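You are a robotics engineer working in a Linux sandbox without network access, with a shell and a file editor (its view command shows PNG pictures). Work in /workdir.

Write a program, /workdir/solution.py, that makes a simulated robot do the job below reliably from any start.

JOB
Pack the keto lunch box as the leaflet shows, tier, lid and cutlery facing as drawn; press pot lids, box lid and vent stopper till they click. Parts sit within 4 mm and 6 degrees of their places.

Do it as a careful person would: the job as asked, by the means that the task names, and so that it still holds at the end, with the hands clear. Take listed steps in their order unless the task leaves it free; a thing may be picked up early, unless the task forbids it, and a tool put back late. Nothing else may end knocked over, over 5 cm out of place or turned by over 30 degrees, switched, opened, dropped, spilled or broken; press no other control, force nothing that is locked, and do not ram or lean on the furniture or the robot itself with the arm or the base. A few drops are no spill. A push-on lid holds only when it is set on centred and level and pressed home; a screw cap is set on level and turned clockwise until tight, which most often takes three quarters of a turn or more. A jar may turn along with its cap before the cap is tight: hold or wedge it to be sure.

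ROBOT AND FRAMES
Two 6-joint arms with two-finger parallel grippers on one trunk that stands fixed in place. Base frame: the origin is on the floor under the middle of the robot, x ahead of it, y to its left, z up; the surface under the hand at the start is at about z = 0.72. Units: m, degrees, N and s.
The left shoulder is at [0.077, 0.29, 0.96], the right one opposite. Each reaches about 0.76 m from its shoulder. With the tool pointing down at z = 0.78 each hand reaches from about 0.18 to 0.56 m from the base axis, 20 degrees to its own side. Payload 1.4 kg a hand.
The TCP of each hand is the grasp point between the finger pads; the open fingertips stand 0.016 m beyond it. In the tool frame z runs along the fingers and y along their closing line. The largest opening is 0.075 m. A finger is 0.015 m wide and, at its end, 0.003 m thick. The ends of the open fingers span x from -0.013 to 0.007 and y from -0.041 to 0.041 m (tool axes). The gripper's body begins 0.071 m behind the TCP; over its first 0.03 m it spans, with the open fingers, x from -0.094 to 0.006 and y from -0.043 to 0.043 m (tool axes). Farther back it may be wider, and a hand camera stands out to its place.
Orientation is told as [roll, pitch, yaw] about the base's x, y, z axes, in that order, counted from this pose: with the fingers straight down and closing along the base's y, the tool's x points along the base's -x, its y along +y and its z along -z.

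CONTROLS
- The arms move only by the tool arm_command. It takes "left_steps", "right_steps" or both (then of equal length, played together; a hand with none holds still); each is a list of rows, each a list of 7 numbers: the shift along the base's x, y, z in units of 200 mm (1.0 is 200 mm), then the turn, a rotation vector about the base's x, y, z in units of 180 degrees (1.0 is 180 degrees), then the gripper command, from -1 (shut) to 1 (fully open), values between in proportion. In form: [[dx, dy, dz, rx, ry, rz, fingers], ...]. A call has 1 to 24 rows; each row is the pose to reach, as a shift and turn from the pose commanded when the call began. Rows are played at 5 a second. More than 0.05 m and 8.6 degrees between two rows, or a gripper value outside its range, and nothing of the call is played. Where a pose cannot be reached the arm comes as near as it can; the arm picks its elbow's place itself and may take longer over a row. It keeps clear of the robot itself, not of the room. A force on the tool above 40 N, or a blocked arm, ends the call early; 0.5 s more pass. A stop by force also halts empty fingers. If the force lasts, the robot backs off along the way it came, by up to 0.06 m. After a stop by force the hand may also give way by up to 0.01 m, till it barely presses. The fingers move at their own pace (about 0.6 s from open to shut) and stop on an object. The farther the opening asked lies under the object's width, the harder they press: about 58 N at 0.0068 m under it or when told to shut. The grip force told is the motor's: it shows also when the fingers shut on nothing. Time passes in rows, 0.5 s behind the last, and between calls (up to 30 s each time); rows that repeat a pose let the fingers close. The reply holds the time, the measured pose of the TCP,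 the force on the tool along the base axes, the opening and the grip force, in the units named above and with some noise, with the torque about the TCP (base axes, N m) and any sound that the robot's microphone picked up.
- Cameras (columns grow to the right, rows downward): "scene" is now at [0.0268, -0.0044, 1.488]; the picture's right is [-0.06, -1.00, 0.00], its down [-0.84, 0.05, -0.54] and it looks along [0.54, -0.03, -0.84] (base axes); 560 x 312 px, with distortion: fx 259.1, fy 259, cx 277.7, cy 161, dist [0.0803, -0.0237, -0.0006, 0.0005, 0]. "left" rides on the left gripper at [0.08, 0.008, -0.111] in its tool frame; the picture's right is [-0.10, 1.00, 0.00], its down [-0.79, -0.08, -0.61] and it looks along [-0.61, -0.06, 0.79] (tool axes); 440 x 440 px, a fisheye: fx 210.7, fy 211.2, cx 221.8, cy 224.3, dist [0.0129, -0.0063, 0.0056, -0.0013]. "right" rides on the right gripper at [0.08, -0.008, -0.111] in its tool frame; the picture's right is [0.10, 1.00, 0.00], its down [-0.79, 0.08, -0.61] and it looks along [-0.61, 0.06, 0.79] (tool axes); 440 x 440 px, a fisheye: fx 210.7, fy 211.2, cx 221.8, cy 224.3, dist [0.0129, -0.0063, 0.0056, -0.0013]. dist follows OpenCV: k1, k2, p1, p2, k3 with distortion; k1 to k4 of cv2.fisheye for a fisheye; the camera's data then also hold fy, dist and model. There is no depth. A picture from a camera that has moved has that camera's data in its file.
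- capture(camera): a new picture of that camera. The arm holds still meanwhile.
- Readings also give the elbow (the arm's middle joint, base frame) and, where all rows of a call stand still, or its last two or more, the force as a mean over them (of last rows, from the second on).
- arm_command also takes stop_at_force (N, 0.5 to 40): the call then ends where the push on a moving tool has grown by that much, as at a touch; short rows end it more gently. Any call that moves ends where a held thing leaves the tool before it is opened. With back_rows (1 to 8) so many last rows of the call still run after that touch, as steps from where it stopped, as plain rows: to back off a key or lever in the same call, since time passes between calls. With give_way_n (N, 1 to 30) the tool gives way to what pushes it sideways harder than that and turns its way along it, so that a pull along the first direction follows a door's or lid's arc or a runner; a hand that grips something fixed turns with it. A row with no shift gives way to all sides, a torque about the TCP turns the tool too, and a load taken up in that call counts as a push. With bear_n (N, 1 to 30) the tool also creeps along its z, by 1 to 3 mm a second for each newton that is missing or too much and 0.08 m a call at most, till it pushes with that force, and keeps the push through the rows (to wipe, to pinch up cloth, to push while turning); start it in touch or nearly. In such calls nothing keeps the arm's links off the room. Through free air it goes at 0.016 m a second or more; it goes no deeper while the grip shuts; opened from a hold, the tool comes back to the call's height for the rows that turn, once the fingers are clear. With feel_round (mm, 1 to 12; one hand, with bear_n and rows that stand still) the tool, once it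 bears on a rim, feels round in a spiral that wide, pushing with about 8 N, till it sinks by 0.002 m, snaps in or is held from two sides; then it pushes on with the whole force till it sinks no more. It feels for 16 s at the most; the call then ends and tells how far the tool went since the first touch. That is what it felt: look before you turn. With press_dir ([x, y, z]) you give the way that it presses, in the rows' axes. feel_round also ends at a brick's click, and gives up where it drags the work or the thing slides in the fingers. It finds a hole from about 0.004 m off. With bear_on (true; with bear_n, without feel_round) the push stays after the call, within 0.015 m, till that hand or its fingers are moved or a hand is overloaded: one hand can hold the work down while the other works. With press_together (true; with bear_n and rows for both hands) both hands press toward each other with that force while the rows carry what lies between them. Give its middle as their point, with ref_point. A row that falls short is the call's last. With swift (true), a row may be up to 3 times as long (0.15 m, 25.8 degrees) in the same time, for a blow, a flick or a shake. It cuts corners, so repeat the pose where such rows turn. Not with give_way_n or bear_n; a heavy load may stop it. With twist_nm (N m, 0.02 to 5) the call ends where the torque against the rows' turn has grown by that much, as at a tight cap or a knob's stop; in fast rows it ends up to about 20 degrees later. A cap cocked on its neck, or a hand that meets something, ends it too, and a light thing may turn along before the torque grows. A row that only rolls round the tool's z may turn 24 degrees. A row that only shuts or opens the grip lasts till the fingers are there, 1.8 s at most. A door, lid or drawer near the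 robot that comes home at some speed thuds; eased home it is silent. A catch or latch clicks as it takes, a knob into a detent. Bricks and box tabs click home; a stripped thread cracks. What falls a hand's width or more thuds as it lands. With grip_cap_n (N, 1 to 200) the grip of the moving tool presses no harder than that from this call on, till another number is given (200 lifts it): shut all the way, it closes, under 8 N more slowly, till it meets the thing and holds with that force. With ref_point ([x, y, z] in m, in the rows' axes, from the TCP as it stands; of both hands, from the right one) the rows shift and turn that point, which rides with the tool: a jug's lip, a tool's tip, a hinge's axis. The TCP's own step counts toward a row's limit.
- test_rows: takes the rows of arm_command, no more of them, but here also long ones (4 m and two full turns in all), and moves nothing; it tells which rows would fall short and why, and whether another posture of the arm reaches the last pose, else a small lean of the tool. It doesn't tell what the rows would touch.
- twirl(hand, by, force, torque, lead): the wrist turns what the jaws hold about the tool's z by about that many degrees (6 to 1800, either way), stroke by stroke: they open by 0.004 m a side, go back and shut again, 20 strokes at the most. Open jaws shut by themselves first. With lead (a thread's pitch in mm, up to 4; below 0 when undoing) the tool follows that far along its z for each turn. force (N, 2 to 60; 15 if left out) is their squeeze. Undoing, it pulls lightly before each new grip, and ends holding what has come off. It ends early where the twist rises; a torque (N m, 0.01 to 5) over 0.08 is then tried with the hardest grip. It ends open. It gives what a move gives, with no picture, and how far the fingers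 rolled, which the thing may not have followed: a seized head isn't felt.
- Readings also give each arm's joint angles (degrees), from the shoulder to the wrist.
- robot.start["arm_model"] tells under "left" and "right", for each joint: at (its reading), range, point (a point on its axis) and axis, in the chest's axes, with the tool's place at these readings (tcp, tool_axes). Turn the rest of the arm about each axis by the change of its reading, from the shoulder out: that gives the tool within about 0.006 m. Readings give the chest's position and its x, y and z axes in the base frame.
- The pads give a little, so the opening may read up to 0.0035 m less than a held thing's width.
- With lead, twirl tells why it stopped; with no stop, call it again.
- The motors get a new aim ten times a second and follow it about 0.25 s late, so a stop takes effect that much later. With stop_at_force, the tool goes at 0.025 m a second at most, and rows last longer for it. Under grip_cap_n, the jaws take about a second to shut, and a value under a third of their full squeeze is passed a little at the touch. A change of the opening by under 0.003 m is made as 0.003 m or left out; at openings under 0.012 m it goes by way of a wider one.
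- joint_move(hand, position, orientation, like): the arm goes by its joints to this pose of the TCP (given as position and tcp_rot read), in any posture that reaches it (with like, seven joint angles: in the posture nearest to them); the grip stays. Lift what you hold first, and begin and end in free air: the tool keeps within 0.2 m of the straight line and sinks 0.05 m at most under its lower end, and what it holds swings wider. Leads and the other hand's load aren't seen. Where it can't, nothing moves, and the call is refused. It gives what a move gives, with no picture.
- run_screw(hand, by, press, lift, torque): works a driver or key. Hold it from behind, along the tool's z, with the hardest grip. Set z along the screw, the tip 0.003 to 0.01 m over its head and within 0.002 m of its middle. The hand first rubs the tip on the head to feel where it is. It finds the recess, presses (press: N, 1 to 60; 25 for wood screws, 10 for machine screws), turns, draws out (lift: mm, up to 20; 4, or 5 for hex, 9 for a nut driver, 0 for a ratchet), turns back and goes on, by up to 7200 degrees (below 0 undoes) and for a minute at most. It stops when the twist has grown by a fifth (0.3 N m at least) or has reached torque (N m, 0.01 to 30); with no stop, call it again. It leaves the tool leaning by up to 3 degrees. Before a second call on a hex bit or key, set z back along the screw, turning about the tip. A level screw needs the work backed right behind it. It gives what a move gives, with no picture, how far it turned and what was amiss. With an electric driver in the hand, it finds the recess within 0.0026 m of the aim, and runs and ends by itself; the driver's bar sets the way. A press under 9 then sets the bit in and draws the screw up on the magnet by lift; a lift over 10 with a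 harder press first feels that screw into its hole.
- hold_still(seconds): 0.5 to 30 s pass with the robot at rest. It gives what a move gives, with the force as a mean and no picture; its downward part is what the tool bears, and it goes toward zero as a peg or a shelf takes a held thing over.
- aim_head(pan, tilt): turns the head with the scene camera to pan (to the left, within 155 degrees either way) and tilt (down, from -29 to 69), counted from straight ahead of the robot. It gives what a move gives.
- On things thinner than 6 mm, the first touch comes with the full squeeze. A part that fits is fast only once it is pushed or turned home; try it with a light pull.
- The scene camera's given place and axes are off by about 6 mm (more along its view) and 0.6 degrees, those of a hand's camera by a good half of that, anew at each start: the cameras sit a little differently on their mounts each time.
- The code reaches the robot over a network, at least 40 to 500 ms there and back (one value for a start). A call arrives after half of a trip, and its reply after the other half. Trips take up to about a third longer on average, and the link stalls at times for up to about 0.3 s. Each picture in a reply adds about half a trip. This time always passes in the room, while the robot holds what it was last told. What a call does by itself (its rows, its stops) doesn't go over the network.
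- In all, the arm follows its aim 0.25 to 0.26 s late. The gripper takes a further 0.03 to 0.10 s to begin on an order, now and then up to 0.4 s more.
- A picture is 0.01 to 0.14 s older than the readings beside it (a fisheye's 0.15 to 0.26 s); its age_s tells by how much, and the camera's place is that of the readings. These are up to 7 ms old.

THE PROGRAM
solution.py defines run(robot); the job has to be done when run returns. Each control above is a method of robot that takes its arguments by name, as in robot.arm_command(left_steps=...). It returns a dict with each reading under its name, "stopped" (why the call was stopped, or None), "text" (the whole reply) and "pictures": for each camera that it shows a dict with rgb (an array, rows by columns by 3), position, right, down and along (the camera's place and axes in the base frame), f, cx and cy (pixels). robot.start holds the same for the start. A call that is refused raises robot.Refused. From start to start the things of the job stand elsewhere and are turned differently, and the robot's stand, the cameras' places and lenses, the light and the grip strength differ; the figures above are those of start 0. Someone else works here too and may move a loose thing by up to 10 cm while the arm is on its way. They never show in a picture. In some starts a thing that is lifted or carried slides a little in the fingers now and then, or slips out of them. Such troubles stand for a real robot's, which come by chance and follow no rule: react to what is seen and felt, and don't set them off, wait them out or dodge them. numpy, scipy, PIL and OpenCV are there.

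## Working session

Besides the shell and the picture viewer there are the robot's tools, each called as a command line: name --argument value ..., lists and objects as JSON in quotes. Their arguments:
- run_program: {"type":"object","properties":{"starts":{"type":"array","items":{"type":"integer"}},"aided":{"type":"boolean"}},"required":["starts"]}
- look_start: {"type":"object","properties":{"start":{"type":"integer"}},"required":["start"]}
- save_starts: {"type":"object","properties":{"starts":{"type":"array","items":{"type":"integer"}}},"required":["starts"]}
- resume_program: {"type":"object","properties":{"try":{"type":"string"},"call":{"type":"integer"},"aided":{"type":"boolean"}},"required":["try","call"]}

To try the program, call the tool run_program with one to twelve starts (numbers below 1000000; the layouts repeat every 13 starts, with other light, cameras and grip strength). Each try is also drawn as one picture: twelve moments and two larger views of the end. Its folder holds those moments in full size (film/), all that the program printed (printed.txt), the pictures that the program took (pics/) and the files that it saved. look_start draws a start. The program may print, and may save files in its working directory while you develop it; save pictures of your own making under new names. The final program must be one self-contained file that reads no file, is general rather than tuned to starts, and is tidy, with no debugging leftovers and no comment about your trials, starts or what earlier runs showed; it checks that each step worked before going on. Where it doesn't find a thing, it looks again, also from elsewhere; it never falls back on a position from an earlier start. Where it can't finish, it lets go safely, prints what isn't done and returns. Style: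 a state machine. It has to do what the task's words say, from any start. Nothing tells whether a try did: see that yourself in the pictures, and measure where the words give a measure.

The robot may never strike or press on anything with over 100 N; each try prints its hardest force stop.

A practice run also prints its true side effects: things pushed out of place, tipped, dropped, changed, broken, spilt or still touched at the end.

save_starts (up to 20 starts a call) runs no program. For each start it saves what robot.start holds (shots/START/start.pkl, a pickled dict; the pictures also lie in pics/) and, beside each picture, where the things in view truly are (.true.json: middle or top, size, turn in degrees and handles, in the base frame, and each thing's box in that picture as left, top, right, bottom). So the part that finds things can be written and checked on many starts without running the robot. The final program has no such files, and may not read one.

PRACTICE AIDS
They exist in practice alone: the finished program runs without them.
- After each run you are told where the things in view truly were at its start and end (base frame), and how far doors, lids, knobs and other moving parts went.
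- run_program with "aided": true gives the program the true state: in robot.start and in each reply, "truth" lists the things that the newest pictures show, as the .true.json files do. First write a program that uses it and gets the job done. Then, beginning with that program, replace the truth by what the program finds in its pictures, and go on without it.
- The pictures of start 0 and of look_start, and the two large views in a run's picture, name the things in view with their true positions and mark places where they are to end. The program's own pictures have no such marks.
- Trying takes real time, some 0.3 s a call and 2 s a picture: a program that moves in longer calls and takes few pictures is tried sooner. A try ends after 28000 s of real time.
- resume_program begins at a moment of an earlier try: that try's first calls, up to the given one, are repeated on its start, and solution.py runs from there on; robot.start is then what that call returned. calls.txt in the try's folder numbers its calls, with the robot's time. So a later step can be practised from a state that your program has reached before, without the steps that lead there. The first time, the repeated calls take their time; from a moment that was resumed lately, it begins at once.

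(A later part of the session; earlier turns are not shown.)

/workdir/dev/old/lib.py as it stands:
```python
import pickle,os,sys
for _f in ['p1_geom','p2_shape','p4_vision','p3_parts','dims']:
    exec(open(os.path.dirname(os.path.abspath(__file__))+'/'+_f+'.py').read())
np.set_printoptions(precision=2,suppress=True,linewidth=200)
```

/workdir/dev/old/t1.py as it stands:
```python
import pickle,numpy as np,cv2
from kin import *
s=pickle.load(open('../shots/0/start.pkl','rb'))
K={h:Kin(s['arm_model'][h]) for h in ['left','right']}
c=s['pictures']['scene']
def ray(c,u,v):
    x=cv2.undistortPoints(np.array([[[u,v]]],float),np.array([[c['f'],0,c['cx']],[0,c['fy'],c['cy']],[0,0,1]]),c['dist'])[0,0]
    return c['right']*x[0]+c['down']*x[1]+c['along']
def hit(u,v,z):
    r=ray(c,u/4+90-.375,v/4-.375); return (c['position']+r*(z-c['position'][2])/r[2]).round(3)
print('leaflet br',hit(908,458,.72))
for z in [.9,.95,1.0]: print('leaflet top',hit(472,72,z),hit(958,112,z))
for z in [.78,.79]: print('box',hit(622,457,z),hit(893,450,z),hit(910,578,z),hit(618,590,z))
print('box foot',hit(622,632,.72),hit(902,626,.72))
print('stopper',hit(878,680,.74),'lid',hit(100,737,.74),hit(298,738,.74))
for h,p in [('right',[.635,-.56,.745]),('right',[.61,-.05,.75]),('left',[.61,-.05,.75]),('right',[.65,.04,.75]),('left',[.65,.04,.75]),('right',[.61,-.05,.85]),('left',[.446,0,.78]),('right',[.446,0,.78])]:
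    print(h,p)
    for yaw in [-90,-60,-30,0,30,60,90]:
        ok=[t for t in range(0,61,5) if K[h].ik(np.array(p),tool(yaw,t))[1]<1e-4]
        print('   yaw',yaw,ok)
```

```bash
cd /workdir && cat src/00* src/10* src/20* src/30*
```

```text
"""Packs the keto lunch box.

Every part is a model whose edges are fitted to the pictures. One Kalman filter holds the parts' poses and the
errors of the arms and cameras. A state machine takes the parts in the leaflet's order, and checks each step.
"""
from types import SimpleNamespace

import cv2
import numpy as np
from scipy.linalg import block_diag
from scipy.spatial import ConvexHull
from scipy.spatial.transform import Rotation

MM = 0.001
DEG = np.pi / 180
X, Y, Z = np.eye(3)
TABLE = 0.72


# ---------------------------------------------------------------- poses

def rot(vector):
    """Rotation matrix of a rotation vector."""
    return cv2.Rodrigues(np.asarray(vector, float))[0]


def rotvec(matrix):
    return Rotation.from_matrix(matrix[:3, :3]).as_rotvec()


def pose(position=(0, 0, 0), rotation=None, yaw=0.0):
    T = np.eye(4)
    T[:3, :3] = rot(Z * yaw * DEG) if rotation is None else rotation
    T[:3, 3] = position
    return T


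def inv(T):
    return pose(-T[:3, :3].T @ T[:3, 3], T[:3, :3].T)


def apply(T, points):
    return np.asarray(points, float) @ T[:3, :3].T + T[:3, 3]


def twist(d):
    """The pose of a small shift d[:3] and turn d[3:]."""
    return pose(d[:3], rot(d[3:]))


def untwist(T):
    return np.r_[T[:3, 3], rotvec(T)]


def adjoint(T):
    R = T[:3, :3]
    return np.block([[R, np.cross(T[:3, 3], R.T).T], [0 * R, R]])


def shifted(T, shift):
    return pose(T[:3, 3] + shift, T[:3, :3])


def yaw_of(T):
    return np.arctan2(T[1, 0], T[0, 0]) / DEG


def tilt_of(T):
    return np.arccos(np.clip(T[2, 2], -1, 1)) / DEG


def wrap(angle, period=360):
    return (angle + period / 2) % period - period / 2


def norm(v):
    return np.linalg.norm(v, axis=-1)


def unit(v):
    return v / (norm(v)[..., None] + 1e-12)


def dot(a, b):
    return (a * b).sum(-1)


def tool(yaw, lean=0.0, roll=0.0):
    """Tool axes with the fingers down, their tips leaning by `lean` toward the heading `yaw`."""
    turn = Rotation.from_euler("xyz", [roll, -lean, yaw], degrees=True).as_matrix()
    return turn @ np.diag([-1.0, 1.0, -1.0])


def spread(flat, height=0.0, tilt=0.0, yaw=0.0):
    """Standard deviations of a pose, from millimetres and degrees."""
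    return np.array([flat * MM, flat * MM, height * MM, tilt * DEG, tilt * DEG, yaw * DEG])
# ---------------------------------------------------------------- shapes

COLOURS = dict(  # hue, saturation and its spread, brightness beside that of the table
    teal=(179, 0.60, 0.13, 0.60), yellow=(53, 0.66, 0.12, 1.25), lime=(73, 0.57, 0.10, 0.90),
    orange=(26, 0.66, 0.08, 1.25), red=(0, 0.74, 0.08, 1.00), blue=(205, 0.54, 0.10, 1.20),
    egg=(28, 0.47, 0.05, 0.95), wood=(37, 0.34, 0.05, 0.95), white=(32, 0.11, 0.06, 1.10),
    grey=(0, 0.00, 0.06, 0.52), black=(0, 0.00, 0.06, 0.30), purple=(295, 0.45, 0.13, 0.48),
    pink=(349, 0.50, 0.09, 0.75), ochre=(47, 0.62, 0.14, 0.62))
COLOURS = {name: np.array([np.cos(hue * DEG), np.sin(hue * DEG), saturation, width, np.log(180 * brightness)])
           for name, (hue, saturation, width, brightness) in COLOURS.items()}


def tones(rgb, colour):
    """By how many spreads pixels differ from a colour in saturation, hue and brightness."""
    (r, g, b), (cos, sin, saturation, width, usual) = np.moveaxis(rgb, -1, 0), np.moveaxis(colour, -1, 0)
    top = rgb.max(-1) + 8
    u, v = (r - (g + b) / 2) / top, 0.866 * (g - b) / top
    return np.stack([(u * cos + v * sin - saturation) / width, (v * cos - u * sin) / 0.06,
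                     (np.log(top) - usual) / 0.3], -1)


class Shape:
    """A thing's edges, for fitting it to pictures, and its convex solids. It is built in millimetres."""

    def __init__(self, colour, step=5, period=180):
        self.colour = self.paint = COLOURS[colour]
        self.step, self.period = step, period  # the period is the turn after which it looks the same; 0 if round
        self.edges = np.zeros((0, 20))  # point, tangent, the two faces' normals, radius, inner, crease, colour
        self.rounds = np.zeros((0, 4))  # radius, height and normal of a turned surface
        self.solids = []
        self.corners = np.zeros((0, 3))

    def painted(self, colour):
        self.paint = COLOURS[colour]
        return self

    def add(self, points, tangent, first, second, radius=0.0, inner=False, crease=False):
        columns = points * MM, tangent, first, second, [radius * MM, inner, crease], self.paint
        self.edges = np.vstack([self.edges, np.hstack([v + np.zeros((len(points), 1)) for v in columns])])
        return self

    def steps(self, length):
        count = max(1, int(round(length / self.step)))
        return (np.arange(count) + 0.5) / count

    def line(self, a, b, first, second, **kind):
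        a, b = np.array(a, float), np.array(b, float)
        return self.add(a + self.steps(norm(b - a))[:, None] * (b - a), unit(b - a), first, second, **kind)

    def solid(self, points):
        points = np.asarray(points, float) * MM
        planes = np.unique(ConvexHull(points).equations.round(6), axis=0)
        middle = (points.min(0) + points.max(0)) / 2
        self.solids.append((planes, middle, norm(points - middle).max()))
        self.corners = np.vstack([self.corners, points])
        self.low, self.high = self.corners.min(0), self.corners.max(0)
        self.middle, self.reach = (self.low + self.high) / 2, norm(self.high - self.low) / 2
        return self

    def outline(self, sx, sy, corner):
        """Points and outward normals round a rectangle with rounded corners."""
        points, normals = [], []
        for k in range(4):
            out, along = rot(Z * k * np.pi / 2).T[:2]
            a, b = ((sx, sy) if k % 2 == 0 else (sy, sx)) / np.array(2.0) - corner
            for t in self.steps(2 * b) if b > 0.5 else ():
                points.append(out * (a + corner) + along * b * (2 * t - 1))
                normals.append(out)
            for t in self.steps(corner * np.pi / 2) * np.pi / 2 if corner > 1 else ():
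                normals.append(out * np.cos(t) + along * np.sin(t))
                points.append(out * a + along * b + corner * normals[-1])
        return np.array(points), np.array(normals)

    def loop(self, sx, sy, corner, z, at=(0, 0), up=1, out=1, radius=0.0, slope=0.0, **kind):
        """The edge between a level face (looking up or down) and a wall (looking out or in)."""
        points, normals = self.outline(sx, sy, corner)
        wall = unit(out * normals + slope * Z)
        points = points + [*at, z] - radius * (wall + up * Z)
        return self.add(points, np.cross(Z, normals), up * Z, wall, radius, **kind)

    def ring(self, r, z, **kind):
        return self.loop(2 * r, 2 * r, r, z, **kind)

    def posts(self, sx, sy, corner, z0, z1, at=(0, 0), **kind):
        for i in (-1, 1):
            for j in (-1, 1):
                foot = at[0] + i * (sx / 2 - corner), at[1] + j * (sy / 2 - corner)
                self.line([*foot, z0], [*foot, z1], i * X, j * Y, radius=corner, **kind)
        return self

    def slab(self, sx, sy, z0, z1, at=(0, 0), cut=0.0):
        plan = [(i * (sx / 2 - a), j * (sy / 2 - b)) for i in (-1, 1) for j in (-1, 1) for a, b in ((0, cut), (cut, 0))]
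        return self.solid([(at[0] + x, at[1] + y, z) for x, y in plan for z in (z0, z1)])

    def block(self, sx, sy, z0, z1, at=(0, 0), corner=0.0, bevel=0.0, foot=True, inner=False, crease=False):
        self.loop(sx, sy, corner, z1, at, radius=bevel, inner=inner, crease=crease)
        if foot:
            self.loop(sx, sy, corner, z0, at, up=-1, radius=bevel, inner=inner)
        self.posts(sx, sy, corner, z0 + bevel, z1 - bevel, at, inner=inner)
        return self.slab(sx, sy, z0, z1, at, cut=0.6 * corner)

    def tub(self, sx, sy, corner, wall, z0, floor, z1):
        self.loop(sx, sy, corner, z1).loop(sx, sy, corner, z0, up=-1).posts(sx, sy, corner, z0, z1)
        for side in (-1, 1):
            self.slab(wall, sy - corner, z0, z1, (side * (sx - wall) / 2, 0))
            self.slab(sx - corner, wall, z0, z1, (0, side * (sy - wall) / 2))
        return self.slab(sx, sy, z0, floor, cut=0.6 * corner)

    def turned(self, profile):
        """A surface of revolution through the (radius, height) pairs, from the foot up."""
        profile = np.array(profile, float)
        for a, b in zip(profile, profile[1:]):
            normal = unit(np.array([b[1] - a[1], a[0] - b[0]]))
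            rows = [np.r_[(a + t * (b - a)) * MM, normal] for t in self.steps(norm(b - a))]
            self.rounds = np.vstack([self.rounds, rows])
        rough = profile[::max(1, len(profile) // 6)].tolist() + profile[-1:].tolist()
        angles = np.arange(12) * np.pi / 6
        return self.solid([(r * np.cos(t), r * np.sin(t), z) for r, z in rough for t in angles])

    def cone(self, r0, r1, z0, z1, bevel=0.0):
        slope = (r0 - r1) / (z1 - z0)
        self.ring(r1, z1, slope=slope, radius=bevel).ring(r0, z0, up=-1, slope=slope, radius=bevel)
        return self.turned([(r0, z0 + bevel), (r1, z1 - bevel)])

    def contour(self, eye):
        """Points and tangents of all edges, the way out of the thing at each, its colour, whether that
        lies on both sides, and whether the edge shows from `eye`."""
        E = self.edges
        point, tangent, first, second, radius = E[:, :3], E[:, 3:6], E[:, 6:9], E[:, 9:12], E[:, 12:13]
        view = eye - point
        view -= dot(view, tangent)[:, None] * tangent
        faces = np.c_[dot(view, first), dot(view, second)] > radius
        rim = faces[:, 0] != faces[:, 1]
        across = np.cross(tangent, unit(view))
        across *= np.sign(dot(across, first + second))[:, None]
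        out = np.where(rim[:, None], unit(across + view * radius / dot(view, view)[:, None]), unit(first + second))
        shows = rim | (faces.all(1) & (E[:, 14] > 0))
        found = [(point + radius * out, tangent, across, E[:, 15:], (E[:, 13] > 0) | ~rim, shows)]
        r, z, nr, nz = self.rounds.T
        cosine = (nr * r + nz * (z - eye[2])) / (nr * np.hypot(*eye[:2]) + 1e-12)
        for side in (-1, 1) if len(r) else ():
            angle = np.arctan2(eye[1], eye[0]) + side * np.arccos(np.clip(cosine, -1, 1))
            c, s = np.cos(angle), np.sin(angle)
            point, normal = np.c_[r * c, r * s, z], np.c_[nr * c, nr * s, nz]
            found.append((point, unit(np.cross(normal, eye - point)), normal, np.tile(self.colour, (len(r), 1)),
                          r < 0, abs(cosine) < 1))
        return [np.concatenate(column) for column in zip(*found)]

    def hides(self, eye, points, margin=0.0):
        """Which of the points lie behind this shape, grown by `margin`."""
        hidden = np.zeros(len(points), bool)
        rays = points - eye
        lengths = dot(rays, rays)
        for planes, middle, reach in self.solids:
            nearest = np.clip(rays @ (middle - eye) / lengths, 0, 1)[:, None] * rays + eye - middle
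            near = np.flatnonzero((dot(nearest, nearest) < (reach + max(0, 2 * margin)) ** 2) & ~hidden)
            if len(near):
                rate = rays[near] @ planes[:, :3].T
                when = (margin - planes[:, 3] - planes[:, :3] @ eye) / np.where(abs(rate) < 1e-12, 1e-12, rate)
                enter = np.where(rate <= -1e-12, when, 0).max(1)
                hidden[near] = enter < np.where(rate > -1e-12, when, 1).min(1).clip(max=1)
        return hidden

    def gap(self, points):
        """How far the nearest of the points stays off this shape, or a little less."""
        return min((points @ planes[:, :3].T + planes[:, 3]).max(1).min() for planes, _, _ in self.solids)
# ---------------------------------------------------------------- the parts

def finger_shape(side):
    shape = Shape("black", 3)
    inner = np.array([(4.9, -1, 13.3), (-7.4, -1.1, 8.4), (-37.6, 0.9, -22.6), (-50, 2, -35)]) * [1, side, 1]
    outer = np.array([(7.3, 1.6, 14), (6.8, 6.7, -12.6), (7.1, 14.6, -32.6), (7.2, 21.3, -48.6)]) * [1, side, 1]
    for i in range(3):
        shape.line(inner[i], inner[i + 1], -side * Y, unit(Z - X))
        shape.line(outer[i], outer[i + 1], X, unit(side * Y + 0.4 * Z))
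    shape.line(inner[0], outer[0], X, Z)
    knuckle = [(-27, 0, -12.6), (-27, side * 4, -12.6), (7, 0, -12.6), outer[1]]
    shape.solid([inner[0], inner[1], outer[0]] + knuckle)
    return shape.solid(knuckle + [outer[3]] + [(x, side * y, -70) for x in (7, -80) for y in (2, 23)])


def build_shapes(g):
    s = {}
    s["box"] = Shape("teal").tub(g.bx, g.by, g.bc, g.bw, 0, g.bf, g.bz)
    s["box"].loop(g.bx - 2 * g.bw, g.by - 2 * g.bw, g.bc - g.bw, g.bz, out=-1, inner=True)
    s["tier"] = Shape("white").tub(g.tx, g.ty, g.tc, g.tw, g.tz0, g.tf, g.tz)
    s["lid"] = Shape("teal").block(g.lx, g.ly, g.lz0, g.lz, corner=g.lc)
    s["cradle"] = Shape("yellow", 4).block(g.cx, g.cy, 0, g.cz).block(g.cfx, g.cfy, g.cz, g.cfz, foot=False)
    for side in (-1, 1):
        s["cradle"].ring(g.chr, g.cz, at=(0, side * g.chy), out=-1)
    s["ice pack"] = Shape("blue", 4).block(g.ix, g.iy, 0, g.iz, corner=g.ic, bevel=g.ib)
    s["pot"] = Shape("white", 3, 0).cone(g.pr0, g.pr1, 0, g.pz)
    s["pot lid"] = Shape("orange", 3, 0).cone(g.kr, g.kr, 0, g.kz)
    s["cheese"] = Shape("red", 3, 0).cone(g.chr0, g.chr0, 0, g.chz, g.chb)
    t = np.linspace(0.25, np.pi, 30)
    s["egg"] = Shape("egg", 3, 0).turned(np.c_[g.er * np.sin(t), g.ee - np.cos(t) * np.where(t < np.pi / 2, g.ee, g.ez - g.ee)])
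    for name, colour in ("almond cup", "purple"), ("olive cup", "pink"), ("blueberry cup", "ochre"):
        s[name] = Shape(colour, 3, 0).cone(g.ur0, g.ur1, 0, g.uz)
    s["stopper"] = Shape("yellow", 2, 0).cone(g.sr, g.sr, g.sz0, g.sz)
    s["divider"] = Shape("lime", 4).block(g.dx, g.dy, 0, g.dz).block(g.dtx, g.dy, g.dz, g.dtz, foot=False)
    s["fork"] = Shape("lime", 3, 360).block(90, 11, 0, 4, at=(-20, 0)).block(40, 24, 2, 6, at=(45, 0))
    s["spoon"] = Shape("orange", 3, 360).block(90, 11, 0, 4, at=(-20, 0)).block(40, 29, 2, 7, at=(45, 0), corner=14)
    for name, size in ("right tray", (g.rx, g.ry)), ("middle tray", (g.mx, g.my)), ("left tray", (g.qx, g.qy)):
        s[name] = Shape("grey", 10).block(*size, 0, 8, corner=g.rc)
    return s


DIMS = dict(bx=245, by=155, bz=70, bc=10, bw=3, bf=3, tx=246, ty=156, tz=48, tz0=4.3, tc=11, tw=3, tf=7,
            lx=245.6, ly=155.3, lz=8.8, lz0=4.3, lc=11, cx=66, cy=136, cz=11.5, chy=36, chr=16.4, cfx=40, cfy=5, cfz=47,
            ix=50, iy=135, iz=18, ic=6, ib=4, pr0=19.5, pr1=22, pz=40, kr=24.2, kz=10, chr0=21.7, chz=19, chb=2.8,
            er=21.4, ez=55.5, ee=25.6, ur0=17.6, ur1=25.3, uz=27.5, sr=10.3, sz=16.6, sz0=6.3,
            dx=148, dy=3, dz=52, dtx=36, dtz=59, rx=238, ry=384.5, mx=139, my=294, qx=268, qy=361, rc=8)
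SHAPES = build_shapes(SimpleNamespace(**DIMS))cat: 'src/00*': No such file or directory
```

```bash
cd /workdir && cat src/40* src/50*
```

```text
# ---------------------------------------------------------------- pictures

class Picture:
    def __init__(self, data, light=1.0):
        self.fisheye = data["model"] == "fisheye"
        self.focal = np.array([data["f"], data["fy"]], float)
        self.centre = np.array([data["cx"], data["cy"]], float)
        self.dist = np.array(data["dist"], float)
        u, _, v = np.linalg.svd(np.array([data["right"], data["down"], data["along"]]).T)
        self.camera = pose(data["position"], u @ v)
        self.rgb = np.asarray(data["rgb"], np.float32) / np.float32(light)

    def project(self, points):
        """Pixels of points given in the camera's frame."""
        k = self.dist
        if self.fisheye:
            r = np.hypot(points[..., 0], points[..., 1])[..., None] + 1e-12
            t = np.arctan2(r, points[..., 2:]).clip(max=1.4)
            flat = points[..., :2] / r * t * (1 + t**2 * (k[0] + t**2 * (k[1] + t**2 * (k[2] + t**2 * k[3]))))
        else:
            flat = (points[..., :2] / points[..., 2:].clip(min=1e-3)).clip(-1.6, 1.6)
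            r2 = dot(flat, flat)[..., None]
            flat = (flat * (1 + r2 * (k[0] + r2 * (k[1] + r2 * k[4])) + 2 * (flat @ k[[3, 2]])[..., None])
                    + r2 * k[[3, 2]])
        return flat * self.focal + self.centre

    def slopes(self, points):
        pixels = self.project(points)
        return pixels, np.stack([self.project(points + 1e-5 * axis) - pixels for axis in (X, Y, Z)], -1) * 1e5

    def shows(self, pixels):
        """Whether pixels lie in the picture and, in a hand's picture, off the gripper's body."""
        inside = ((pixels > 3) & (pixels < np.array(self.rgb.shape[1::-1]) - 4)).all(-1)
        if self.fisheye:
            inside &= (norm(pixels - 220) < 222) & (pixels[..., 1] < 400)
            inside &= (pixels[..., 1] < 280) | (abs(pixels[..., 0] - 222) > 130)
        return inside

    def sample(self, pixels):
        pixels = pixels.astype(np.float32)
        return cv2.remap(self.rgb, pixels[..., 0], pixels[..., 1], cv2.INTER_CUBIC,
                         borderMode=cv2.BORDER_REPLICATE).clip(0)

    def table_light(self):
        """How bright the table is, beside its usual brightness."""
        return np.median(self.rgb.max(-1)[norm(tones(self.rgb, COLOURS["wood"])[..., :2]) < 1.5]) / 175

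    def edges_near(self, pixels, normals, colours, inner, reach):
        """The five offsets along each normal that look most like the edge of a thing of that colour, with scores."""
        offsets = np.arange(-reach - 3, reach + 3.1, 0.5)
        lines = pixels[:, None] + offsets[:, None] * normals[:, None]
        aside = (normals[:, ::-1] * [1, -1])[:, None]
        rgb = (self.sample(lines - 1.2 * aside) + self.sample(lines) + self.sample(lines + 1.2 * aside)) / 3
        step = norm(rgb[:, 7:-5] + rgb[:, 8:-4] - rgb[:, 5:-7] - rgb[:, 4:-8]) / 3
        bright = rgb.sum(-1) + 3
        contrast = step / (0.02 * bright[:, 6:-6] + 4)
        unlike = norm(tones(rgb, colours[:, None]))
        within, beyond = unlike[:, 2:-10], unlike[:, 10:-2]
        own = 1 / (1 + (within / 3) ** 4)
        gate = np.where(inner[:, None], 0.5 * own / (1 + (beyond / 3) ** 4),
                        own * (0.1 + np.clip((beyond - within) / 1.5, -0.1, 0.9)))
        a, b, c = step[:, :-2], step[:, 1:-1], step[:, 2:]
        score = ((b >= a) & (b > c)) * (gate * contrast**2 / (0.25 + contrast**2))[:, 1:-1]
        bleed = 0.5 * (bright[:, 3:-11] - bright[:, 11:-3]) / (bright[:, 3:-11] + bright[:, 11:-3])
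        place = offsets[7:-7] + 0.25 * ((c - a) / (2 * b - a - c + 1e-6)).clip(-1, 1) - bleed
        best = np.argsort(-score, axis=1)[:, :5]
        return np.take_along_axis(place, best, 1), np.take_along_axis(score, best, 1)

    def outlines(self, shapes, placings, wanted):
        """The unhidden edge points of the wanted shapes, which stand at the given poses in the camera's frame,
        and how each moves in the picture as its shape moves."""
        rows = []
        for i in wanted:
            T = placings[i]
            point, tangent, out, colour, inner, shows = shapes[i].contour(inv(T)[:3, 3])
            seen = apply(T, point)
            keep = np.flatnonzero(shows & self.shows(self.project(seen)) & (seen[:, 2] > 0.02))
            pixels, slopes = self.slopes(seen[keep])
            slopes = slopes @ T[:3, :3]
            normal = unit(np.einsum("nij,nj->ni", slopes, tangent[keep])[:, ::-1] * [1, -1])
            gain = np.einsum("ni,nij->nj", normal, slopes)
            side = np.where(dot(gain, out[keep]) < 0, -1, 1)[:, None]
            probe = seen[keep] - 2 * MM * unit(seen[keep]) + 0.7 * MM * out[keep] @ T[:3, :3].T
            rows.append((np.full(len(keep), i), keep, probe, pixels, normal * side, colour[keep], inner[keep],
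                         side * np.c_[gain, np.cross(point[keep], gain)]))
        columns = [np.concatenate(column) for column in zip(*rows)]
        free = np.ones(len(columns[0]), bool)
        for i, (shape, T) in enumerate(zip(shapes, placings)):
            margin = np.where(i in wanted, -0.3 * MM, 2 * MM)
            free[free] = ~shape.hides(inv(T)[:3, 3], apply(inv(T), columns[2][free]), margin)
        names = "owner", "number", "point", "pixel", "normal", "colour", "inner", "gain"
        return SimpleNamespace(**{name: column[free] for name, column in zip(names, columns)})

    def search(self, eye, shape, floor, area):
        """Scores and poses, best first, at which an upright shape's outline parts its colour from other colours."""
        step = np.clip(shape.reach / 12, 2.5 * MM, 10 * MM)
        spots = np.mgrid[area[0]:area[1]:step, area[2]:area[3]:step].reshape(2, -1).T
        spots = np.c_[spots, np.full(len(spots), floor)]
        seen = apply(inv(eye), spots + shape.middle[2] * Z)
        pixels = self.project(seen)
        keep = self.shows(pixels) & (seen[:, 2] > 0.05)
        if not keep.any():
            return []
        spots, pixels, seen = spots[keep], pixels[keep], seen[keep]
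        tone = tones(cv2.GaussianBlur(self.rgb, (3, 3), 0.5), shape.colour).astype(np.float32)
        width = np.median(shape.high - shape.low) * self.focal[0] / np.median(norm(seen))
        cover = cv2.blur((norm(tone) < 3.5).astype(np.float32), (int(width) + 2,) * 2)
        keep = cover[tuple(pixels[:, ::-1].astype(int).T)] > 0.1 + 3 * shape.reach
        spots, pixels = spots[keep], pixels[keep]
        tiles = np.floor(spots[:, :2] / 0.08) @ [1000, 1]
        turns = max(1, int(shape.period * DEG * shape.reach / (2 * step)))
        best, yaws = np.zeros(len(spots)), np.zeros(len(spots))
        for tile in np.unique(tiles):
            members = np.flatnonzero(tiles == tile)
            for yaw in np.arange(turns) * shape.period / turns:
                T = inv(eye) @ pose(spots[members].mean(0), yaw=yaw)
                rim = self.outlines([shape], [T], [0])
                keep = ~rim.inner & (rim.colour == shape.colour).all(1)
                keep &= ~shape.hides(inv(T)[:3, 3], apply(inv(T), 3 * rim.point), -0.3 * MM)
                keep = np.flatnonzero(keep)[::max(1, keep.sum() // 40)]
                if len(keep) < 8:
                    continue
                inset = max(1.4, 0.7 * step * self.focal[0] / norm(T[:3, 3])) * rim.normal[keep]
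                at = pixels[members, None] + rim.pixel[keep] - self.project(apply(T, shape.middle[2] * Z))
                inside, outside = (cv2.remap(tone, (at + k * inset).astype(np.float32), None, cv2.INTER_LINEAR)
                                   for k in (-1, 1.3))
                own = np.median(inside, 1)[:, None]
                parted = np.clip((norm(outside - own) - norm(inside - own)) / 2, -0.3, 1) * (norm(inside) < 4.5)
                score = parted.mean(1) / (1 + (norm(own[:, 0]) / 5) ** 2)
                yaws[members[score > best[members]]] = yaw
                best[members] = np.maximum(best[members], score)
        found = []
        while len(found) < 8 and len(best) and best.max() > 0.2:
            i = best.argmax()
            found.append((best[i], pose(spots[i], yaw=yaws[i])))
            best[norm(spots - spots[i]) < 0.03] = 0
        return found
# ---------------------------------------------------------------- belief

class Frame:
    """An uncertain pose that rides on another frame, or on the room."""

    def __init__(self, belief, parent, local, sigmas):
        self.belief, self.parent, self.local = belief, parent, local
        self.index = slice(len(belief.cov), len(belief.cov) + len(sigmas))
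        belief.cov = block_diag(belief.cov, np.diag(np.square(sigmas)))
        belief.frames.append(self)

    @property
    def pose(self):
        return self.parent.pose @ self.local if self.parent else self.local

    @property
    def position(self):
        return self.pose[:3, 3]

    def jacobian(self):
        J = self.parent.jacobian() if self.parent else np.zeros((6, len(self.belief.cov)))
        J[:, self.index] = adjoint(self.pose)
        return J

    def jacobian_from(self, other):
        return adjoint(inv(self.pose)) @ (self.jacobian() - (other.jacobian() if other else 0))

    def doubt(self, other=None):
        """Standard deviations of this pose as seen from another frame."""
        J = self.jacobian_from(other)
        return np.sqrt(dot(J @ self.belief.cov, J).clip(0))

    def correct(self, step):
        self.local = self.local @ twist(step)

    def loosen(self, sigmas):
        self.belief.cov[self.index, self.index] += np.diag(np.square(sigmas))

    def forget(self, keep=0.0):
        self.belief.cov[self.index] *= keep
        self.belief.cov[:, self.index] *= keep

    def put(self, parent, local, sigmas):
        self.parent, self.local = parent, local
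        self.forget()
        self.loosen(sigmas)

    def hang(self, parent):
        """Lets the frame ride on another from now on."""
        change = np.eye(len(self.belief.cov))
        change[self.index] = self.jacobian_from(parent)
        self.belief.cov = change @ self.belief.cov @ change.T
        self.parent, self.local = parent, inv(parent.pose) @ self.pose if parent else self.pose


class Thing(Frame):
    def __init__(self, belief, name, shape):
        super().__init__(belief, None, np.eye(4), np.zeros(6))
        self.name, self.shape = name, shape
        self.known = False
        self.shown, self.match = 0, 0.0  # its edge points in the last picture, and the share of them that fitted

    @property
    def seen(self):
        return self.shown >= 10 and self.match > 0.4

    @property
    def missed(self):
        return self.shown >= 10 and self.match <= 0.4


class Belief:
    """One Gaussian over the errors of all frames."""

    def __init__(self):
        self.frames, self.cov = [], np.zeros((0, 0))

    def update(self, slopes, weight, pull):
        """Takes in a measurement of `slopes @ errors`, given in information form."""
        shared = self.cov @ slopes.T
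        gain = shared @ np.linalg.inv(np.eye(len(pull)) + weight @ slopes @ shared)
        step = gain @ pull
        for frame in self.frames:
            frame.correct(step[frame.index])
        self.cov = self.cov - gain @ weight @ shared.T
        self.cov = (self.cov + self.cov.T) / 2

    def fit(self, picture, camera, things, blockers):
        """Fits the things to the picture's edges, from coarse to fine. Gives their best poses in the camera's
        frame, as changes of the believed ones, and what the edges tell about these changes."""
        shapes = [thing.shape for thing in things + blockers]
        believed = [inv(camera.pose) @ thing.pose for thing in things + blockers]
        slopes = np.vstack([thing.jacobian_from(camera) for thing in things])
        blur = [spread(1.5, 2.5, 1, 1) * (0.05 + norm(T[:3, 3])) for T in believed[:len(things)]]
        prior = slopes @ self.cov @ slopes.T + np.diag(np.square(np.concatenate(blur)))
        change = np.zeros((len(things), 6))
        for widths in ((1.4, 1.0, 0.7, 0.5), (0.4, 0.28, 0.2), (0.1, 0.05, 0.0)):
            placings = [T @ twist(d) for T, d in zip(believed, change)] + believed[len(things):]
            rim = picture.outlines(shapes, placings, range(len(things)))
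            if len(rim.owner) < 10:
                return None
            gain = np.zeros((len(rim.owner), len(things), 6))
            gain[np.arange(len(gain)), rim.owner] = rim.gain
            gain = gain.reshape(len(gain), -1)
            doubt = np.sqrt(dot(gain @ prior, gain))
            reach = int(np.clip(2.5 * widths[0] * np.percentile(doubt, 98) + 3, 4, 30))
            places, scores = picture.edges_near(rim.pixel, rim.normal, rim.colour, rim.inner, reach)
            places = places + (gain @ change.ravel())[:, None]
            for width in np.repeat(widths, 2):
                sigma = np.hypot(width * doubt, 0.9)
                near = scores * np.exp(-0.5 * ((places - (gain @ change.ravel())[:, None]) / sigma[:, None]) ** 2)
                share = near.sum(1) / (near.sum(1) + 0.08)
                weighted = gain.T * (0.6 * share / sigma**2)
                weight, pull = weighted @ gain, weighted @ (dot(near, places) / (near.sum(1) + 1e-9))
                change = np.linalg.solve(np.eye(len(pull)) + prior @ weight, prior @ pull).reshape(-1, 6)
        for i, thing in enumerate(things):
            own = share[(rim.owner == i) & ~rim.inner]
            thing.shown, thing.match = len(own), own.sum() / max(1, len(own))
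        rim.share, self.rim = share, rim
        return SimpleNamespace(believed=believed, change=change, weight=weight, pull=pull, blur=blur)

    def observe(self, picture, camera, things, blockers=()):
        """Corrects all frames by the things that fit the picture."""
        for thing in things:
            thing.shown, thing.match = 0, 0.0
        fit = things and self.fit(picture, camera, things, list(blockers))
        if not fit:
            return
        trusted = np.repeat([thing.seen for thing in things], 6)
        weight = fit.weight * np.outer(trusted, trusted)
        soften = np.linalg.inv(np.eye(len(weight)) + weight * np.square(np.concatenate(fit.blur)))
        weight, pull = soften @ weight, soften @ (fit.pull * trusted)
        self.update(np.vstack([thing.jacobian_from(camera) for thing in things]), weight, pull)
```

```bash
cd /workdir && cat src/60* dev/lib.py dev/ex_geo.py dev/build.sh dev/t1.py; cat runs/010_start2/calls.txt; cat runs/010_start2/printed.txt; ls runs/010_start2/pics runs/009_start2/pics runs/009_start3/pics | grep -v json
```

```text
# ---------------------------------------------------------------- arms

def hand_points(opening):
    """Points on the fingers, and on the gripper's body and camera, in the tool's frame."""
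    fingers = []
    for z in np.arange(16, -71, -3.0):
        thick, far = np.interp(-z, [-16, 13, 50], [2.5, 7, 22.5]), np.interp(-z, [-16, -8, 70], [-7, -9, -82])
        fingers += [(x, side * (opening / MM / 2 + y), z) for x in np.linspace(far, 7, 4) for side in (-1, 1)
                    for y in (0, thick)]
    body = [(x, y, z) for x in range(-94, 7, 10) for y in range(-50, 51, 10) for z in (-71, -100)]
    body += [(x, y, z) for x in (58, 80, 102) for y in (-28, -14, 0, 14, 28) for z in (-92, -115, -140)]
    return np.array(fingers) * MM, np.array(body) * MM


class Stopped(Exception):
    """A move ended early."""


class Arm(Frame):
    """An arm whose pose is the true one of its tool: the readings, corrected by what the pictures have shown."""
    STAND, OFFSET, LASH, SAG, WOBBLE = (slice(6 * i, 6 * i + 6) for i in range(5))
    WOBBLES = np.array([0.12, 0.06, 0.06, 0.08, 0.1, 0.1]) * DEG
    FRICTION = np.array([0.9, 1.3, -1.25, 1.25, 1.15, 1.0]) * DEG

    def __init__(self, belief, robot, side):
        sigmas = np.r_[spread(4, 4, 0.8, 0.1), np.array([0.7, 1, 1, 1.2, 1.8, 1.5]) * DEG,
                       np.array([0.15, 0.04, 0.04, 0.04, 0.1, 0.05]) * DEG,
                       np.array([0, 0.1, 0.1, 0.3, 0.3, 0.1]) * DEG, self.WOBBLES]
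        super().__init__(belief, None, np.eye(4), sigmas)
        self.robot, self.side, self.errors = robot, side, np.zeros(30)
        start, model = robot.start, robot.start["arm_model"][side]
        chest = pose(start["chest position"], np.transpose(start["chest axes"]))
        self.real = norm(np.array(model["axis"])) > 0.5
        self.axes = unit(np.array(model["axis"])[self.real]) @ chest[:3, :3].T
        self.pivots = apply(chest, model["point"])[self.real]
        self.rest = np.radians(model["at"])[self.real]
        self.limits = np.radians(model["range"])[self.real] + np.array([3, -3]) * DEG
        self.limits[2, 0] = 22 * DEG  # a straighter elbow makes friction read as a great force
        self.rest_pose = chest @ pose(model["tcp"], Rotation.from_matrix(np.transpose(model["tool_axes"])).as_matrix())
        self.joints = self.wanted = self.rest
        self.bias = np.zeros(6)  # how far a command has to lie from where the tool is to come to rest
        self.opening, self.held = 0.075, None
        self.mount = inv(self.read_pose(start)) @ Picture(start["pictures"][side]).camera
        self.camera = Frame(belief, self, self.mount, spread(3.5, 3.5, 0.3, 0.3))
        self.fingers = [Thing(belief, "finger", finger_shape(sign)) for sign in (-1, 1)]
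        self.note(start)
        self.aim, self.wanted = self.read_pose(start), self.joints

    def forward(self, joints):
        """The tool's pose at these joint angles, and the joints' twists."""
        T, twists = np.eye(4), np.zeros((6, 6))
        for j, (axis, pivot) in enumerate(zip(self.axes, self.pivots)):
            twists[:3, j], twists[3:, j] = apply(T, pivot), T[:3, :3] @ axis
            R = rot(axis * (joints[j] - self.rest[j]))
            T = T @ pose(pivot - R @ pivot, R)
        twists[:3] = np.cross(twists[:3].T, twists[3:].T).T
        return T @ self.rest_pose, twists

    def inverse(self, goal, joints):
        """The joint angles near the given ones that come nearest to a pose, and how far they fall short."""
        scale = np.array([1, 1, 1, 0.4, 0.4, 0.4])
        for _ in range(25):
            T, twists = self.forward(joints)
            miss = scale * np.r_[goal[:3, 3] - T[:3, 3], rotvec(goal @ inv(T))]
            J = scale[:, None] * (adjoint(pose(-T[:3, 3])) @ twists)
            step = J.T @ np.linalg.solve(J @ J.T + (1e-6 + 0.02 * norm(miss)) * np.eye(6), miss)
            before, joints = joints, np.clip(joints + step / max(1, abs(step).max() / 0.5), *self.limits.T)
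            if abs(joints - before).max() < 1e-4:
                break
        return joints, norm(miss)

    def posture(self, goal):
        """Joint angles for a true pose of the tool, or None where it is out of reach."""
        way = goal[:3, 3] - 0.19 * goal[:3, 2] - self.pivots[0]
        heading = np.arctan2(way[1], way[0])
        roll = wrap(heading / DEG - np.arctan2(-goal[0, 1], goal[1, 1]) / DEG) * DEG
        joints, miss = self.solve(goal, np.clip([heading, 0.5, 1.4, 1.0, 1.57, roll], *self.limits.T))
        return joints if miss < 0.3 * MM else None

    def solve(self, goal, joints):
        offset = self.errors[self.OFFSET] + self.errors[self.WOBBLE]
        joints, miss = self.inverse(inv(self.stand()) @ goal, joints + offset)
        return joints - offset - self.errors[self.SAG] * self.torques(joints), miss

    def torques(self, joints):
        T, twists = self.forward(joints)
        return twists.T @ np.r_[-12 * Z, np.cross(apply(T, [-0.03, 0, -0.13]), -12 * Z)]

    def stand(self):
        return pose(self.pivots[0]) @ twist(self.errors[self.STAND]) @ pose(-self.pivots[0])

    def correct(self, step):
        self.errors = self.errors + step
        self.factors = np.array([np.ones(6), np.tanh((self.wanted - self.joints) / 0.003),
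                                 self.torques(self.joints), np.ones(6)])
        T, self.twists = self.forward(self.joints + (self.errors[6:].reshape(4, 6) * self.factors).sum(0))
        self.local = self.stand() @ T

    def jacobian(self):
        J = np.zeros((6, len(self.belief.cov)))
        J[:, self.index] = np.hstack([adjoint(pose(self.pivots[0]))] + [self.twists * f for f in self.factors])
        return J

    def read_pose(self, reply):
        turn = Rotation.from_euler("xyz", reply[self.side + "_tcp_rot"], degrees=True).as_matrix()
        return pose(reply[self.side + "_position"], turn @ tool(0))

    def note(self, reply):
        """Takes in the readings of a reply."""
        self.reply, self.width = reply, reply[self.side + "_gripper_width"]
        for finger, sign in zip(self.fingers, (-1, 1)):
            finger.put(self, pose(sign * self.width / 2 * Y), np.zeros(6))
        self.arrive(self.read_pose(reply), np.radians(reply[self.side + "_joint angles"])[self.real])

    def arrive(self, read, near):
        before, (self.joints, _) = self.joints, self.inverse(read, near)
        keep = np.exp(-np.sqrt(abs(self.joints - before).max() / (15 * DEG)))
        wobble = np.arange(self.index.start, self.index.stop)[self.WOBBLE]
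        self.belief.cov[wobble] *= keep
        self.belief.cov[:, wobble] *= keep
        self.belief.cov[wobble, wobble] += (1 - keep**2) * self.WOBBLES**2
        self.errors[self.WOBBLE] *= keep
        self.correct(0)

    def play(self, path, **options):
        """Commands the joint angles of a path, one row each."""
        for first in range(0, len(path), 24):
            aims = [self.forward(joints)[0] for joints in path[first:first + 24]]
            aims = [pose(T[:3, 3] + self.bias[:3], rot(self.bias[3:]) @ T[:3, :3]) for T in aims]
            rows = [[*(T[:3, 3] - self.aim[:3, 3]) / 0.2, *rotvec(T @ inv(self.aim)) / np.pi,
                     np.clip(self.opening / 0.0375 - 1, -1, 1)] for T in aims]
            reply = self.robot.arm_command(**{self.side + "_steps": np.array(rows).tolist()}, **options)
            self.aim, self.wanted = aims[-1], path[first + len(aims) - 1]
            self.note(reply)
            if reply["stopped"] or "out of reach" in reply["text"]:
                self.aim, self.wanted, self.bias = self.read_pose(reply), self.joints, np.zeros(6)
                raise Stopped(reply["stopped"] or "out of reach")

    def route(self, start, end, pace=0.035):
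        """Joint angles that lead the tool from one posture to another, round the shoulder and without tipping it."""
        A, B = self.forward(start)[0], self.forward(end)[0]
        a, b = A[:3, 3] - self.pivots[0], B[:3, 3] - self.pivots[0]
        swing = wrap(np.arctan2(b[1], b[0]) - np.arctan2(a[1], a[0]), 2 * np.pi)
        turn, rough = B[:3, :3] @ A[:3, :3].T, (end - start) @ [1, 0, 0, 0, 0, -1]
        yaw = rough + wrap(np.arctan2(turn[1, 0] - turn[0, 1], turn[0, 0] + turn[1, 1]) - rough, 2 * np.pi)
        tip = rotvec(rot(-yaw * Z) @ turn)
        length = max(norm(b - a) / pace, (abs(yaw) + norm(tip)) / (3.2 * pace))
        count, path = int(1.25 * length) + 1, [start]
        for t in np.arange(1, count) / count:
            t -= np.sin(2 * np.pi * t) / 30
            position = self.pivots[0] + rot(t * swing * Z) @ (a + t * (rot(-swing * Z) @ b - a))
            path.append(self.inverse(pose(position, rot(t * yaw * Z) @ rot(t * tip) @ A[:3, :3]), path[-1])[0])
        return self.bridged(path + [end])

    def bridged(self, path):
        """The path behind its first posture, with rows put in where a step is too long for one."""
        rows = []
        for start, end in zip(path, path[1:]):
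            step = untwist(inv(self.forward(start)[0]) @ self.forward(end)[0])
            count = int(max(norm(step[:3]) / 0.04, norm(step[3:]) / 0.125, norm(end - start) / 0.17)) + 1
            rows += [start + (end - start) * (i + 1) / count for i in range(count)]
        return rows

    def move(self, *goals, pace=0.035, **options):
        """Goes through true poses of the tool, as near as the arm reaches."""
        path = [self.wanted]
        for goal in goals:
            end = self.posture(goal)
            path += self.route(path[-1], self.solve(goal, path[-1])[0] if end is None else end, pace)
        self.play(path[1:] + path[-1:], **options)

    def shaken(self, path, amounts):
        """The path with a tremor laid over it, which frees the joints from their friction."""
        return [joints + (-1) ** i * amount * self.FRICTION for i, (joints, amount) in enumerate(zip(path, amounts))]

    def miss(self, goal):
        return np.r_[goal[:3, 3] - self.position, rotvec(goal @ inv(self.pose))]
import pickle,os,sys,glob,time,json
for _f in sorted(glob.glob('/workdir/src/[0-8]*.py')): exec(compile(open(_f).read(),_f,'exec'))
np.set_printoptions(precision=2,suppress=True,linewidth=200)
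def draw(pic,rim,s=2):
    im=cv2.resize(pic.rgb[...,::-1].clip(0,255).astype(np.uint8),None,fx=s,fy=s,interpolation=cv2.INTER_CUBIC)
    for p,w in zip(rim.pixel,getattr(rim,'share',np.ones(len(rim.pixel)))): cv2.circle(im,tuple(int(v) for v in ((p+.5)*s-.5)*16),12,(0,255,0) if w>.5 else (0,0,255),-1,cv2.LINE_AA,4)
    return im
def montage(ims,n,name='a'):
    ims=list(ims)+[ims[0]*0]*(-len(ims)%n); cv2.imwrite(f'/workdir/v/{name}.png',np.vstack([np.hstack(ims[i:i+n]) for i in range(0,len(ims),n)]))
NAMES={'upper tier':'tier','dip pot':'pot','hard boiled egg':'egg','waxed cheese round':'cheese','lunch fork':'fork','lunch spoon':'spoon','egg cradle':'cradle'}
def truth_list(things):
    return [(NAMES.get(t['name'],t['name']),pose([*t['centre'][:2],t['foot_top_z'][0]],yaw=t['yaw'])) for t in things]
def true_world(i):
    O=[]
    for f in sorted(glob.glob(f'/workdir/shots/{i%13}/pics/*.true.json')):
        for n,T in truth_list(json.load(open(f))['things']):
            if not any(n==m and norm(T[:3,3]-U[:3,3])<.01 for m,U in O): O.append((n,T))
    d=dict(O); R=d['cradle']@pose([-.474,.28,0]); Tt=d['tier']
    return O+[('box',pose([.6053,-.0498,.72],yaw=-90)),('lid',Tt@pose([0,.1886,0])),('pot lid',R@pose([.6365,-.394,0])),('pot lid',R@pose([.6365,-.47,0])),('stopper',pose([.4645,-.1403,.728])),
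      ('right tray',R@pose([.5543,-.4,-.008])),('middle tray',pose([.435,-.0506,.72])),('left tray',Tt@pose([0,.094,-.008]))]
def load_pics(d):
    out=[]
    for f in sorted(glob.glob(f'/workdir/runs/{d}/pics/*.png'),key=lambda f:(int(os.path.basename(f).split('_')[0]),f)):
        if not os.path.exists(f[:-3]+'json'): continue
        j=json.load(open(f[:-3]+'json')); j['rgb']=cv2.imread(f)[...,::-1]; b=os.path.basename(f)[:-4].split('_'); j['call']=int(b[0]); j['cam']=b[1]; out.append(j)
    return out
def start_of(i):
    class Rb: start=pickle.load(open(f'/workdir/shots/{i}/start.pkl','rb'))
    return Rb
import pickle
NAMES={'upper tier':'tier','dip pot':'pot','hard boiled egg':'egg','waxed cheese round':'cheese','lunch fork':'fork','lunch spoon':'spoon','egg cradle':'cradle'}
def run(robot):
    B=Belief(); arms={h:Arm(B,robot,h) for h in ('left','right')}; shots=[]; rng=np.random.default_rng(5)
    O=[(NAMES.get(t['name'],t['name']),pose([*t['centre'][:2],t['foot_top_z'][0]],yaw=t['yaw'])) for t in robot.start['truth']]
    Tt=dict(O)['tier']; Tl=Tt@pose([0,.1886,0]); Tb=pose([.6053,-.0498,.72],yaw=-90); O+=[('box',Tb),('lid',Tl@pose([0,0,.02]))]
    def shot(cam,tag,a):
        r=robot.capture(camera=cam); shots.append(dict(tag=tag,cam=cam,pic=r['pictures'][cam],read={k:v for k,v in a.reply.items() if k not in('text','truth','pictures')},wanted=a.wanted))
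    L,R=arms['left'],arms['right']
    L.move(pose([.25,.47,.98],tool(0))); R.move(pose([.25,-.5,.98],tool(0))); shot('scene','scene',L)
    pts=np.vstack(hand_points(.075))
    def tour(a,target,n,tag,dist,leans=(0,45)):
        k=0
        for it in range(3000):
            Rr=tool(rng.uniform(-110,110),rng.uniform(*leans)); p=target()
            ray=unit(np.array([rng.uniform(-.3,.3),rng.uniform(-.6,-.15),1])); T=pose([0,0,0],Rr)
            T=shifted(T,p-apply(T@a.mount,ray*rng.uniform(*dist)))
            P=apply(T,pts)
            if P[:,2].min()<.745 or P[:,0].max()>.74 or min(SHAPES[m].gap(apply(inv(U),P)) for m,U in O)<.014: continue
            if a.posture(T) is None or a.posture(shifted(T,Z*max(0,.87-T[2,3]))) is None: continue
            z=max(.88,T[2,3]); cur=a.forward(a.wanted)[0]
            a.move(shifted(cur,Z*max(0,.88-cur[2,3])),shifted(T,Z*(z-T[2,3])),T); shot(a.side,tag,a); k+=1
            if k==n: break
        print(tag,k)
    U=rng.uniform
    for y in (.4,.2): L.move(pose([.5,y,.95],tool(np.degrees(np.arctan2(y-.3,.44)),5))); shot('left','survey',L)
    tour(L,lambda:apply(Tl,[U(-.1,.11),U(-.05,.05),.012]),14,'lid',(.07,.15),(0,60))
    tour(L,lambda:apply(Tt,[U(-.08,.08),0,.01]),6,'tier',(.1,.17))
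    tour(L,lambda:apply(Tb,[U(-.1,0),U(0,.07),.02]),8,'box',(.1,.19),(20,60))
    tour(L,lambda:np.array([.388,U(-.02,.08),.739]),6,'fork',(.07,.15),(0,55))
    L.move(shifted(L.pose,Z*.12),pose([.35,.3,.95],tool(0)))
    # dither trials
    R.move(pose([.31,-.37,.82],tool(0,10))); log=[]
    for A,n in [(1.0,8),(0.7,8),(1.0,14),(0.7,14),(0.5,14),(1.0,22),(0.7,22)]:
        E=[]
        for k in range(8):
            T=pose(np.array([.31,-.37,.8])+U(-.01,.01,3),tool(U(-3,3),10)); q=R.posture(T); q0=R.wanted
            path=[q0+(q-q0)*min(1,(i+1)/3) for i in range(n+1)]
            R.play(R.shaken(path,np.r_[np.linspace(A,.15,n),0])); E.append(np.r_[R.miss(T)[:3]*1e3,(q-R.joints)/DEG])
        E=np.array(E); print(A,n,'mean',E.mean(0).round(2),'sd',E.std(0).round(2))
    pickle.dump((robot.start,shots),open('shots.pkl','wb'))
#!/bin/bash
# build.sh [extra dev files]
cd /workdir
for f in src/[0-9]*.py; do cat $f; echo; echo; done > /tmp/sol.py
for f in "$@"; do cat dev/$f; echo; done >> /tmp/sol.py
python3 - <<'P'
s=open('/tmp/sol.py').read().rstrip()+'\n'
compile(s,'s','exec'); open('/workdir/solution.py','w').write(s)
P
from lib import *
R={}
for run in range(13):
  st=pickle.load(open(f'../shots/{run}/start.pkl','rb')); O=true_world(run)
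  for cam in ['scene']:
    d=st['pictures'][cam]; pic=Picture(d,Picture(d).table_light())
    for n,s in SHAPES.items():
        if 'tray' in n: continue
        t=time.time(); f=pic.search(pic.camera,s,.72 if n=='box' else .728,(.23,.74,-.64,.6)); t=time.time()-t
        tr=[T for m,T in O if m==n]
        good=[max([a for a,U in f if norm(U[:2,3]-T[:2,3])<.025]+[0]) for T in tr]; bad=max([a for a,U in f if all(norm(U[:2,3]-T[:2,3])>.06 for T in tr)]+[0])
        R.setdefault((n,cam),[]).append((min(good),bad,t))
for k,v in R.items(): v=np.array(v); print(k,'good',(v[:,0]*100).round().astype(int),'bad',(v[:,1]*100).round().astype(int),'%.1fs'%v[:,2].mean())
1 3.6 s arm_command
2 4.8 s arm_command
3 4.9 s capture
4 9.0 s arm_command
5 9.0 s capture
6 11.5 s arm_command
7 11.6 s capture
8 17.1 s arm_command
9 18.9 s arm_command
10 19.0 s capture
11 24.6 s arm_command
12 26.0 s arm_command
13 26.0 s capture
14 31.2 s arm_command
15 31.3 s capture
16 36.1 s arm_command
17 36.2 s capture
18 41.7 s arm_command
19 43.5 s arm_command
20 43.6 s capture
21 47.3 s arm_command
22 47.4 s capture
23 51.5 s arm_command
24 51.6 s capture
25 57.5 s arm_command
26 58.3 s arm_command
Traceback (most recent call last):
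  File "solution.py", line 795, in run
    tour(L,lambda:apply(Tl,[U(-.1,.11),U(-.05,.05),.012]),14,'lid',(.07,.15),(0,60))
    ~~~~^^^^^^^^^^^^^^^^^^^^^^^^^^^^^^^^^^^^^^^^^^^^^^^^^^^^^^^^^^^^^^^^^^^^^^^^^^^^
  File "solution.py", line 790, in tour
    a.move(shifted(cur,Z*max(0,.88-cur[2,3])),shifted(T,Z*(z-T[2,3])),T); shot(a.side,tag,a); k+=1
    ~~~~~~^^^^^^^^^^^^^^^^^^^^^^^^^^^^^^^^^^^^^^^^^^^^^^^^^^^^^^^^^^^^^^
  File "solution.py", line 759, in move
    self.play(path[1:] + path[-1:], **options)
    ~~~~~~~~~^^^^^^^^^^^^^^^^^^^^^^^^^^^^^^^^^
  File "solution.py", line 726, in play
    raise Stopped(reply["stopped"] or "out of reach")
<run_path>.Stopped: stopped in row 1 (left hand): the force on the tool passed its limit at 40 N (the readings are from after the stop); the commanded pose is now the measured one
runs/009_start2/pics:
000_left.png
000_right.png
000_scene.png
003_scene.png
005_right.png
008_right.png
010_right.png
013_right.png
015_right.png
019_right.png
023_right.png
025_right.png
028_right.png
030_right.png
033_right.png
037_right.png
040_right.png
044_right.png
048_right.png
051_right.png
055_right.png
058_right.png
060_right.png
064_right.png
068_right.png
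070_right.png
073_right.png
077_left.png
079_left.png
081_left.png
084_left.png
086_left.png
088_left.png
091_left.png
093_left.png
097_left.png

runs/009_start3/pics:
000_left.png
000_right.png
000_scene.png
003_scene.png
005_right.png
008_right.png
010_right.png
013_right.png
015_right.png
019_right.png
022_right.png
024_right.png
027_right.png
029_right.png
032_right.png
035_right.png
038_right.png
040_right.png
044_right.png
047_right.png
049_right.png
053_right.png
057_right.png
060_right.png
062_right.png
065_right.png
067_right.png
071_left.png
073_left.png
076_left.png

runs/010_start2/pics:
000_left.png
000_right.png
000_scene.png
003_scene.png
005_left.png
008_left.png
012_left.png
016_left.png
019_left.png
021_left.png
025_left.png
028_left.png
030_left.png
```

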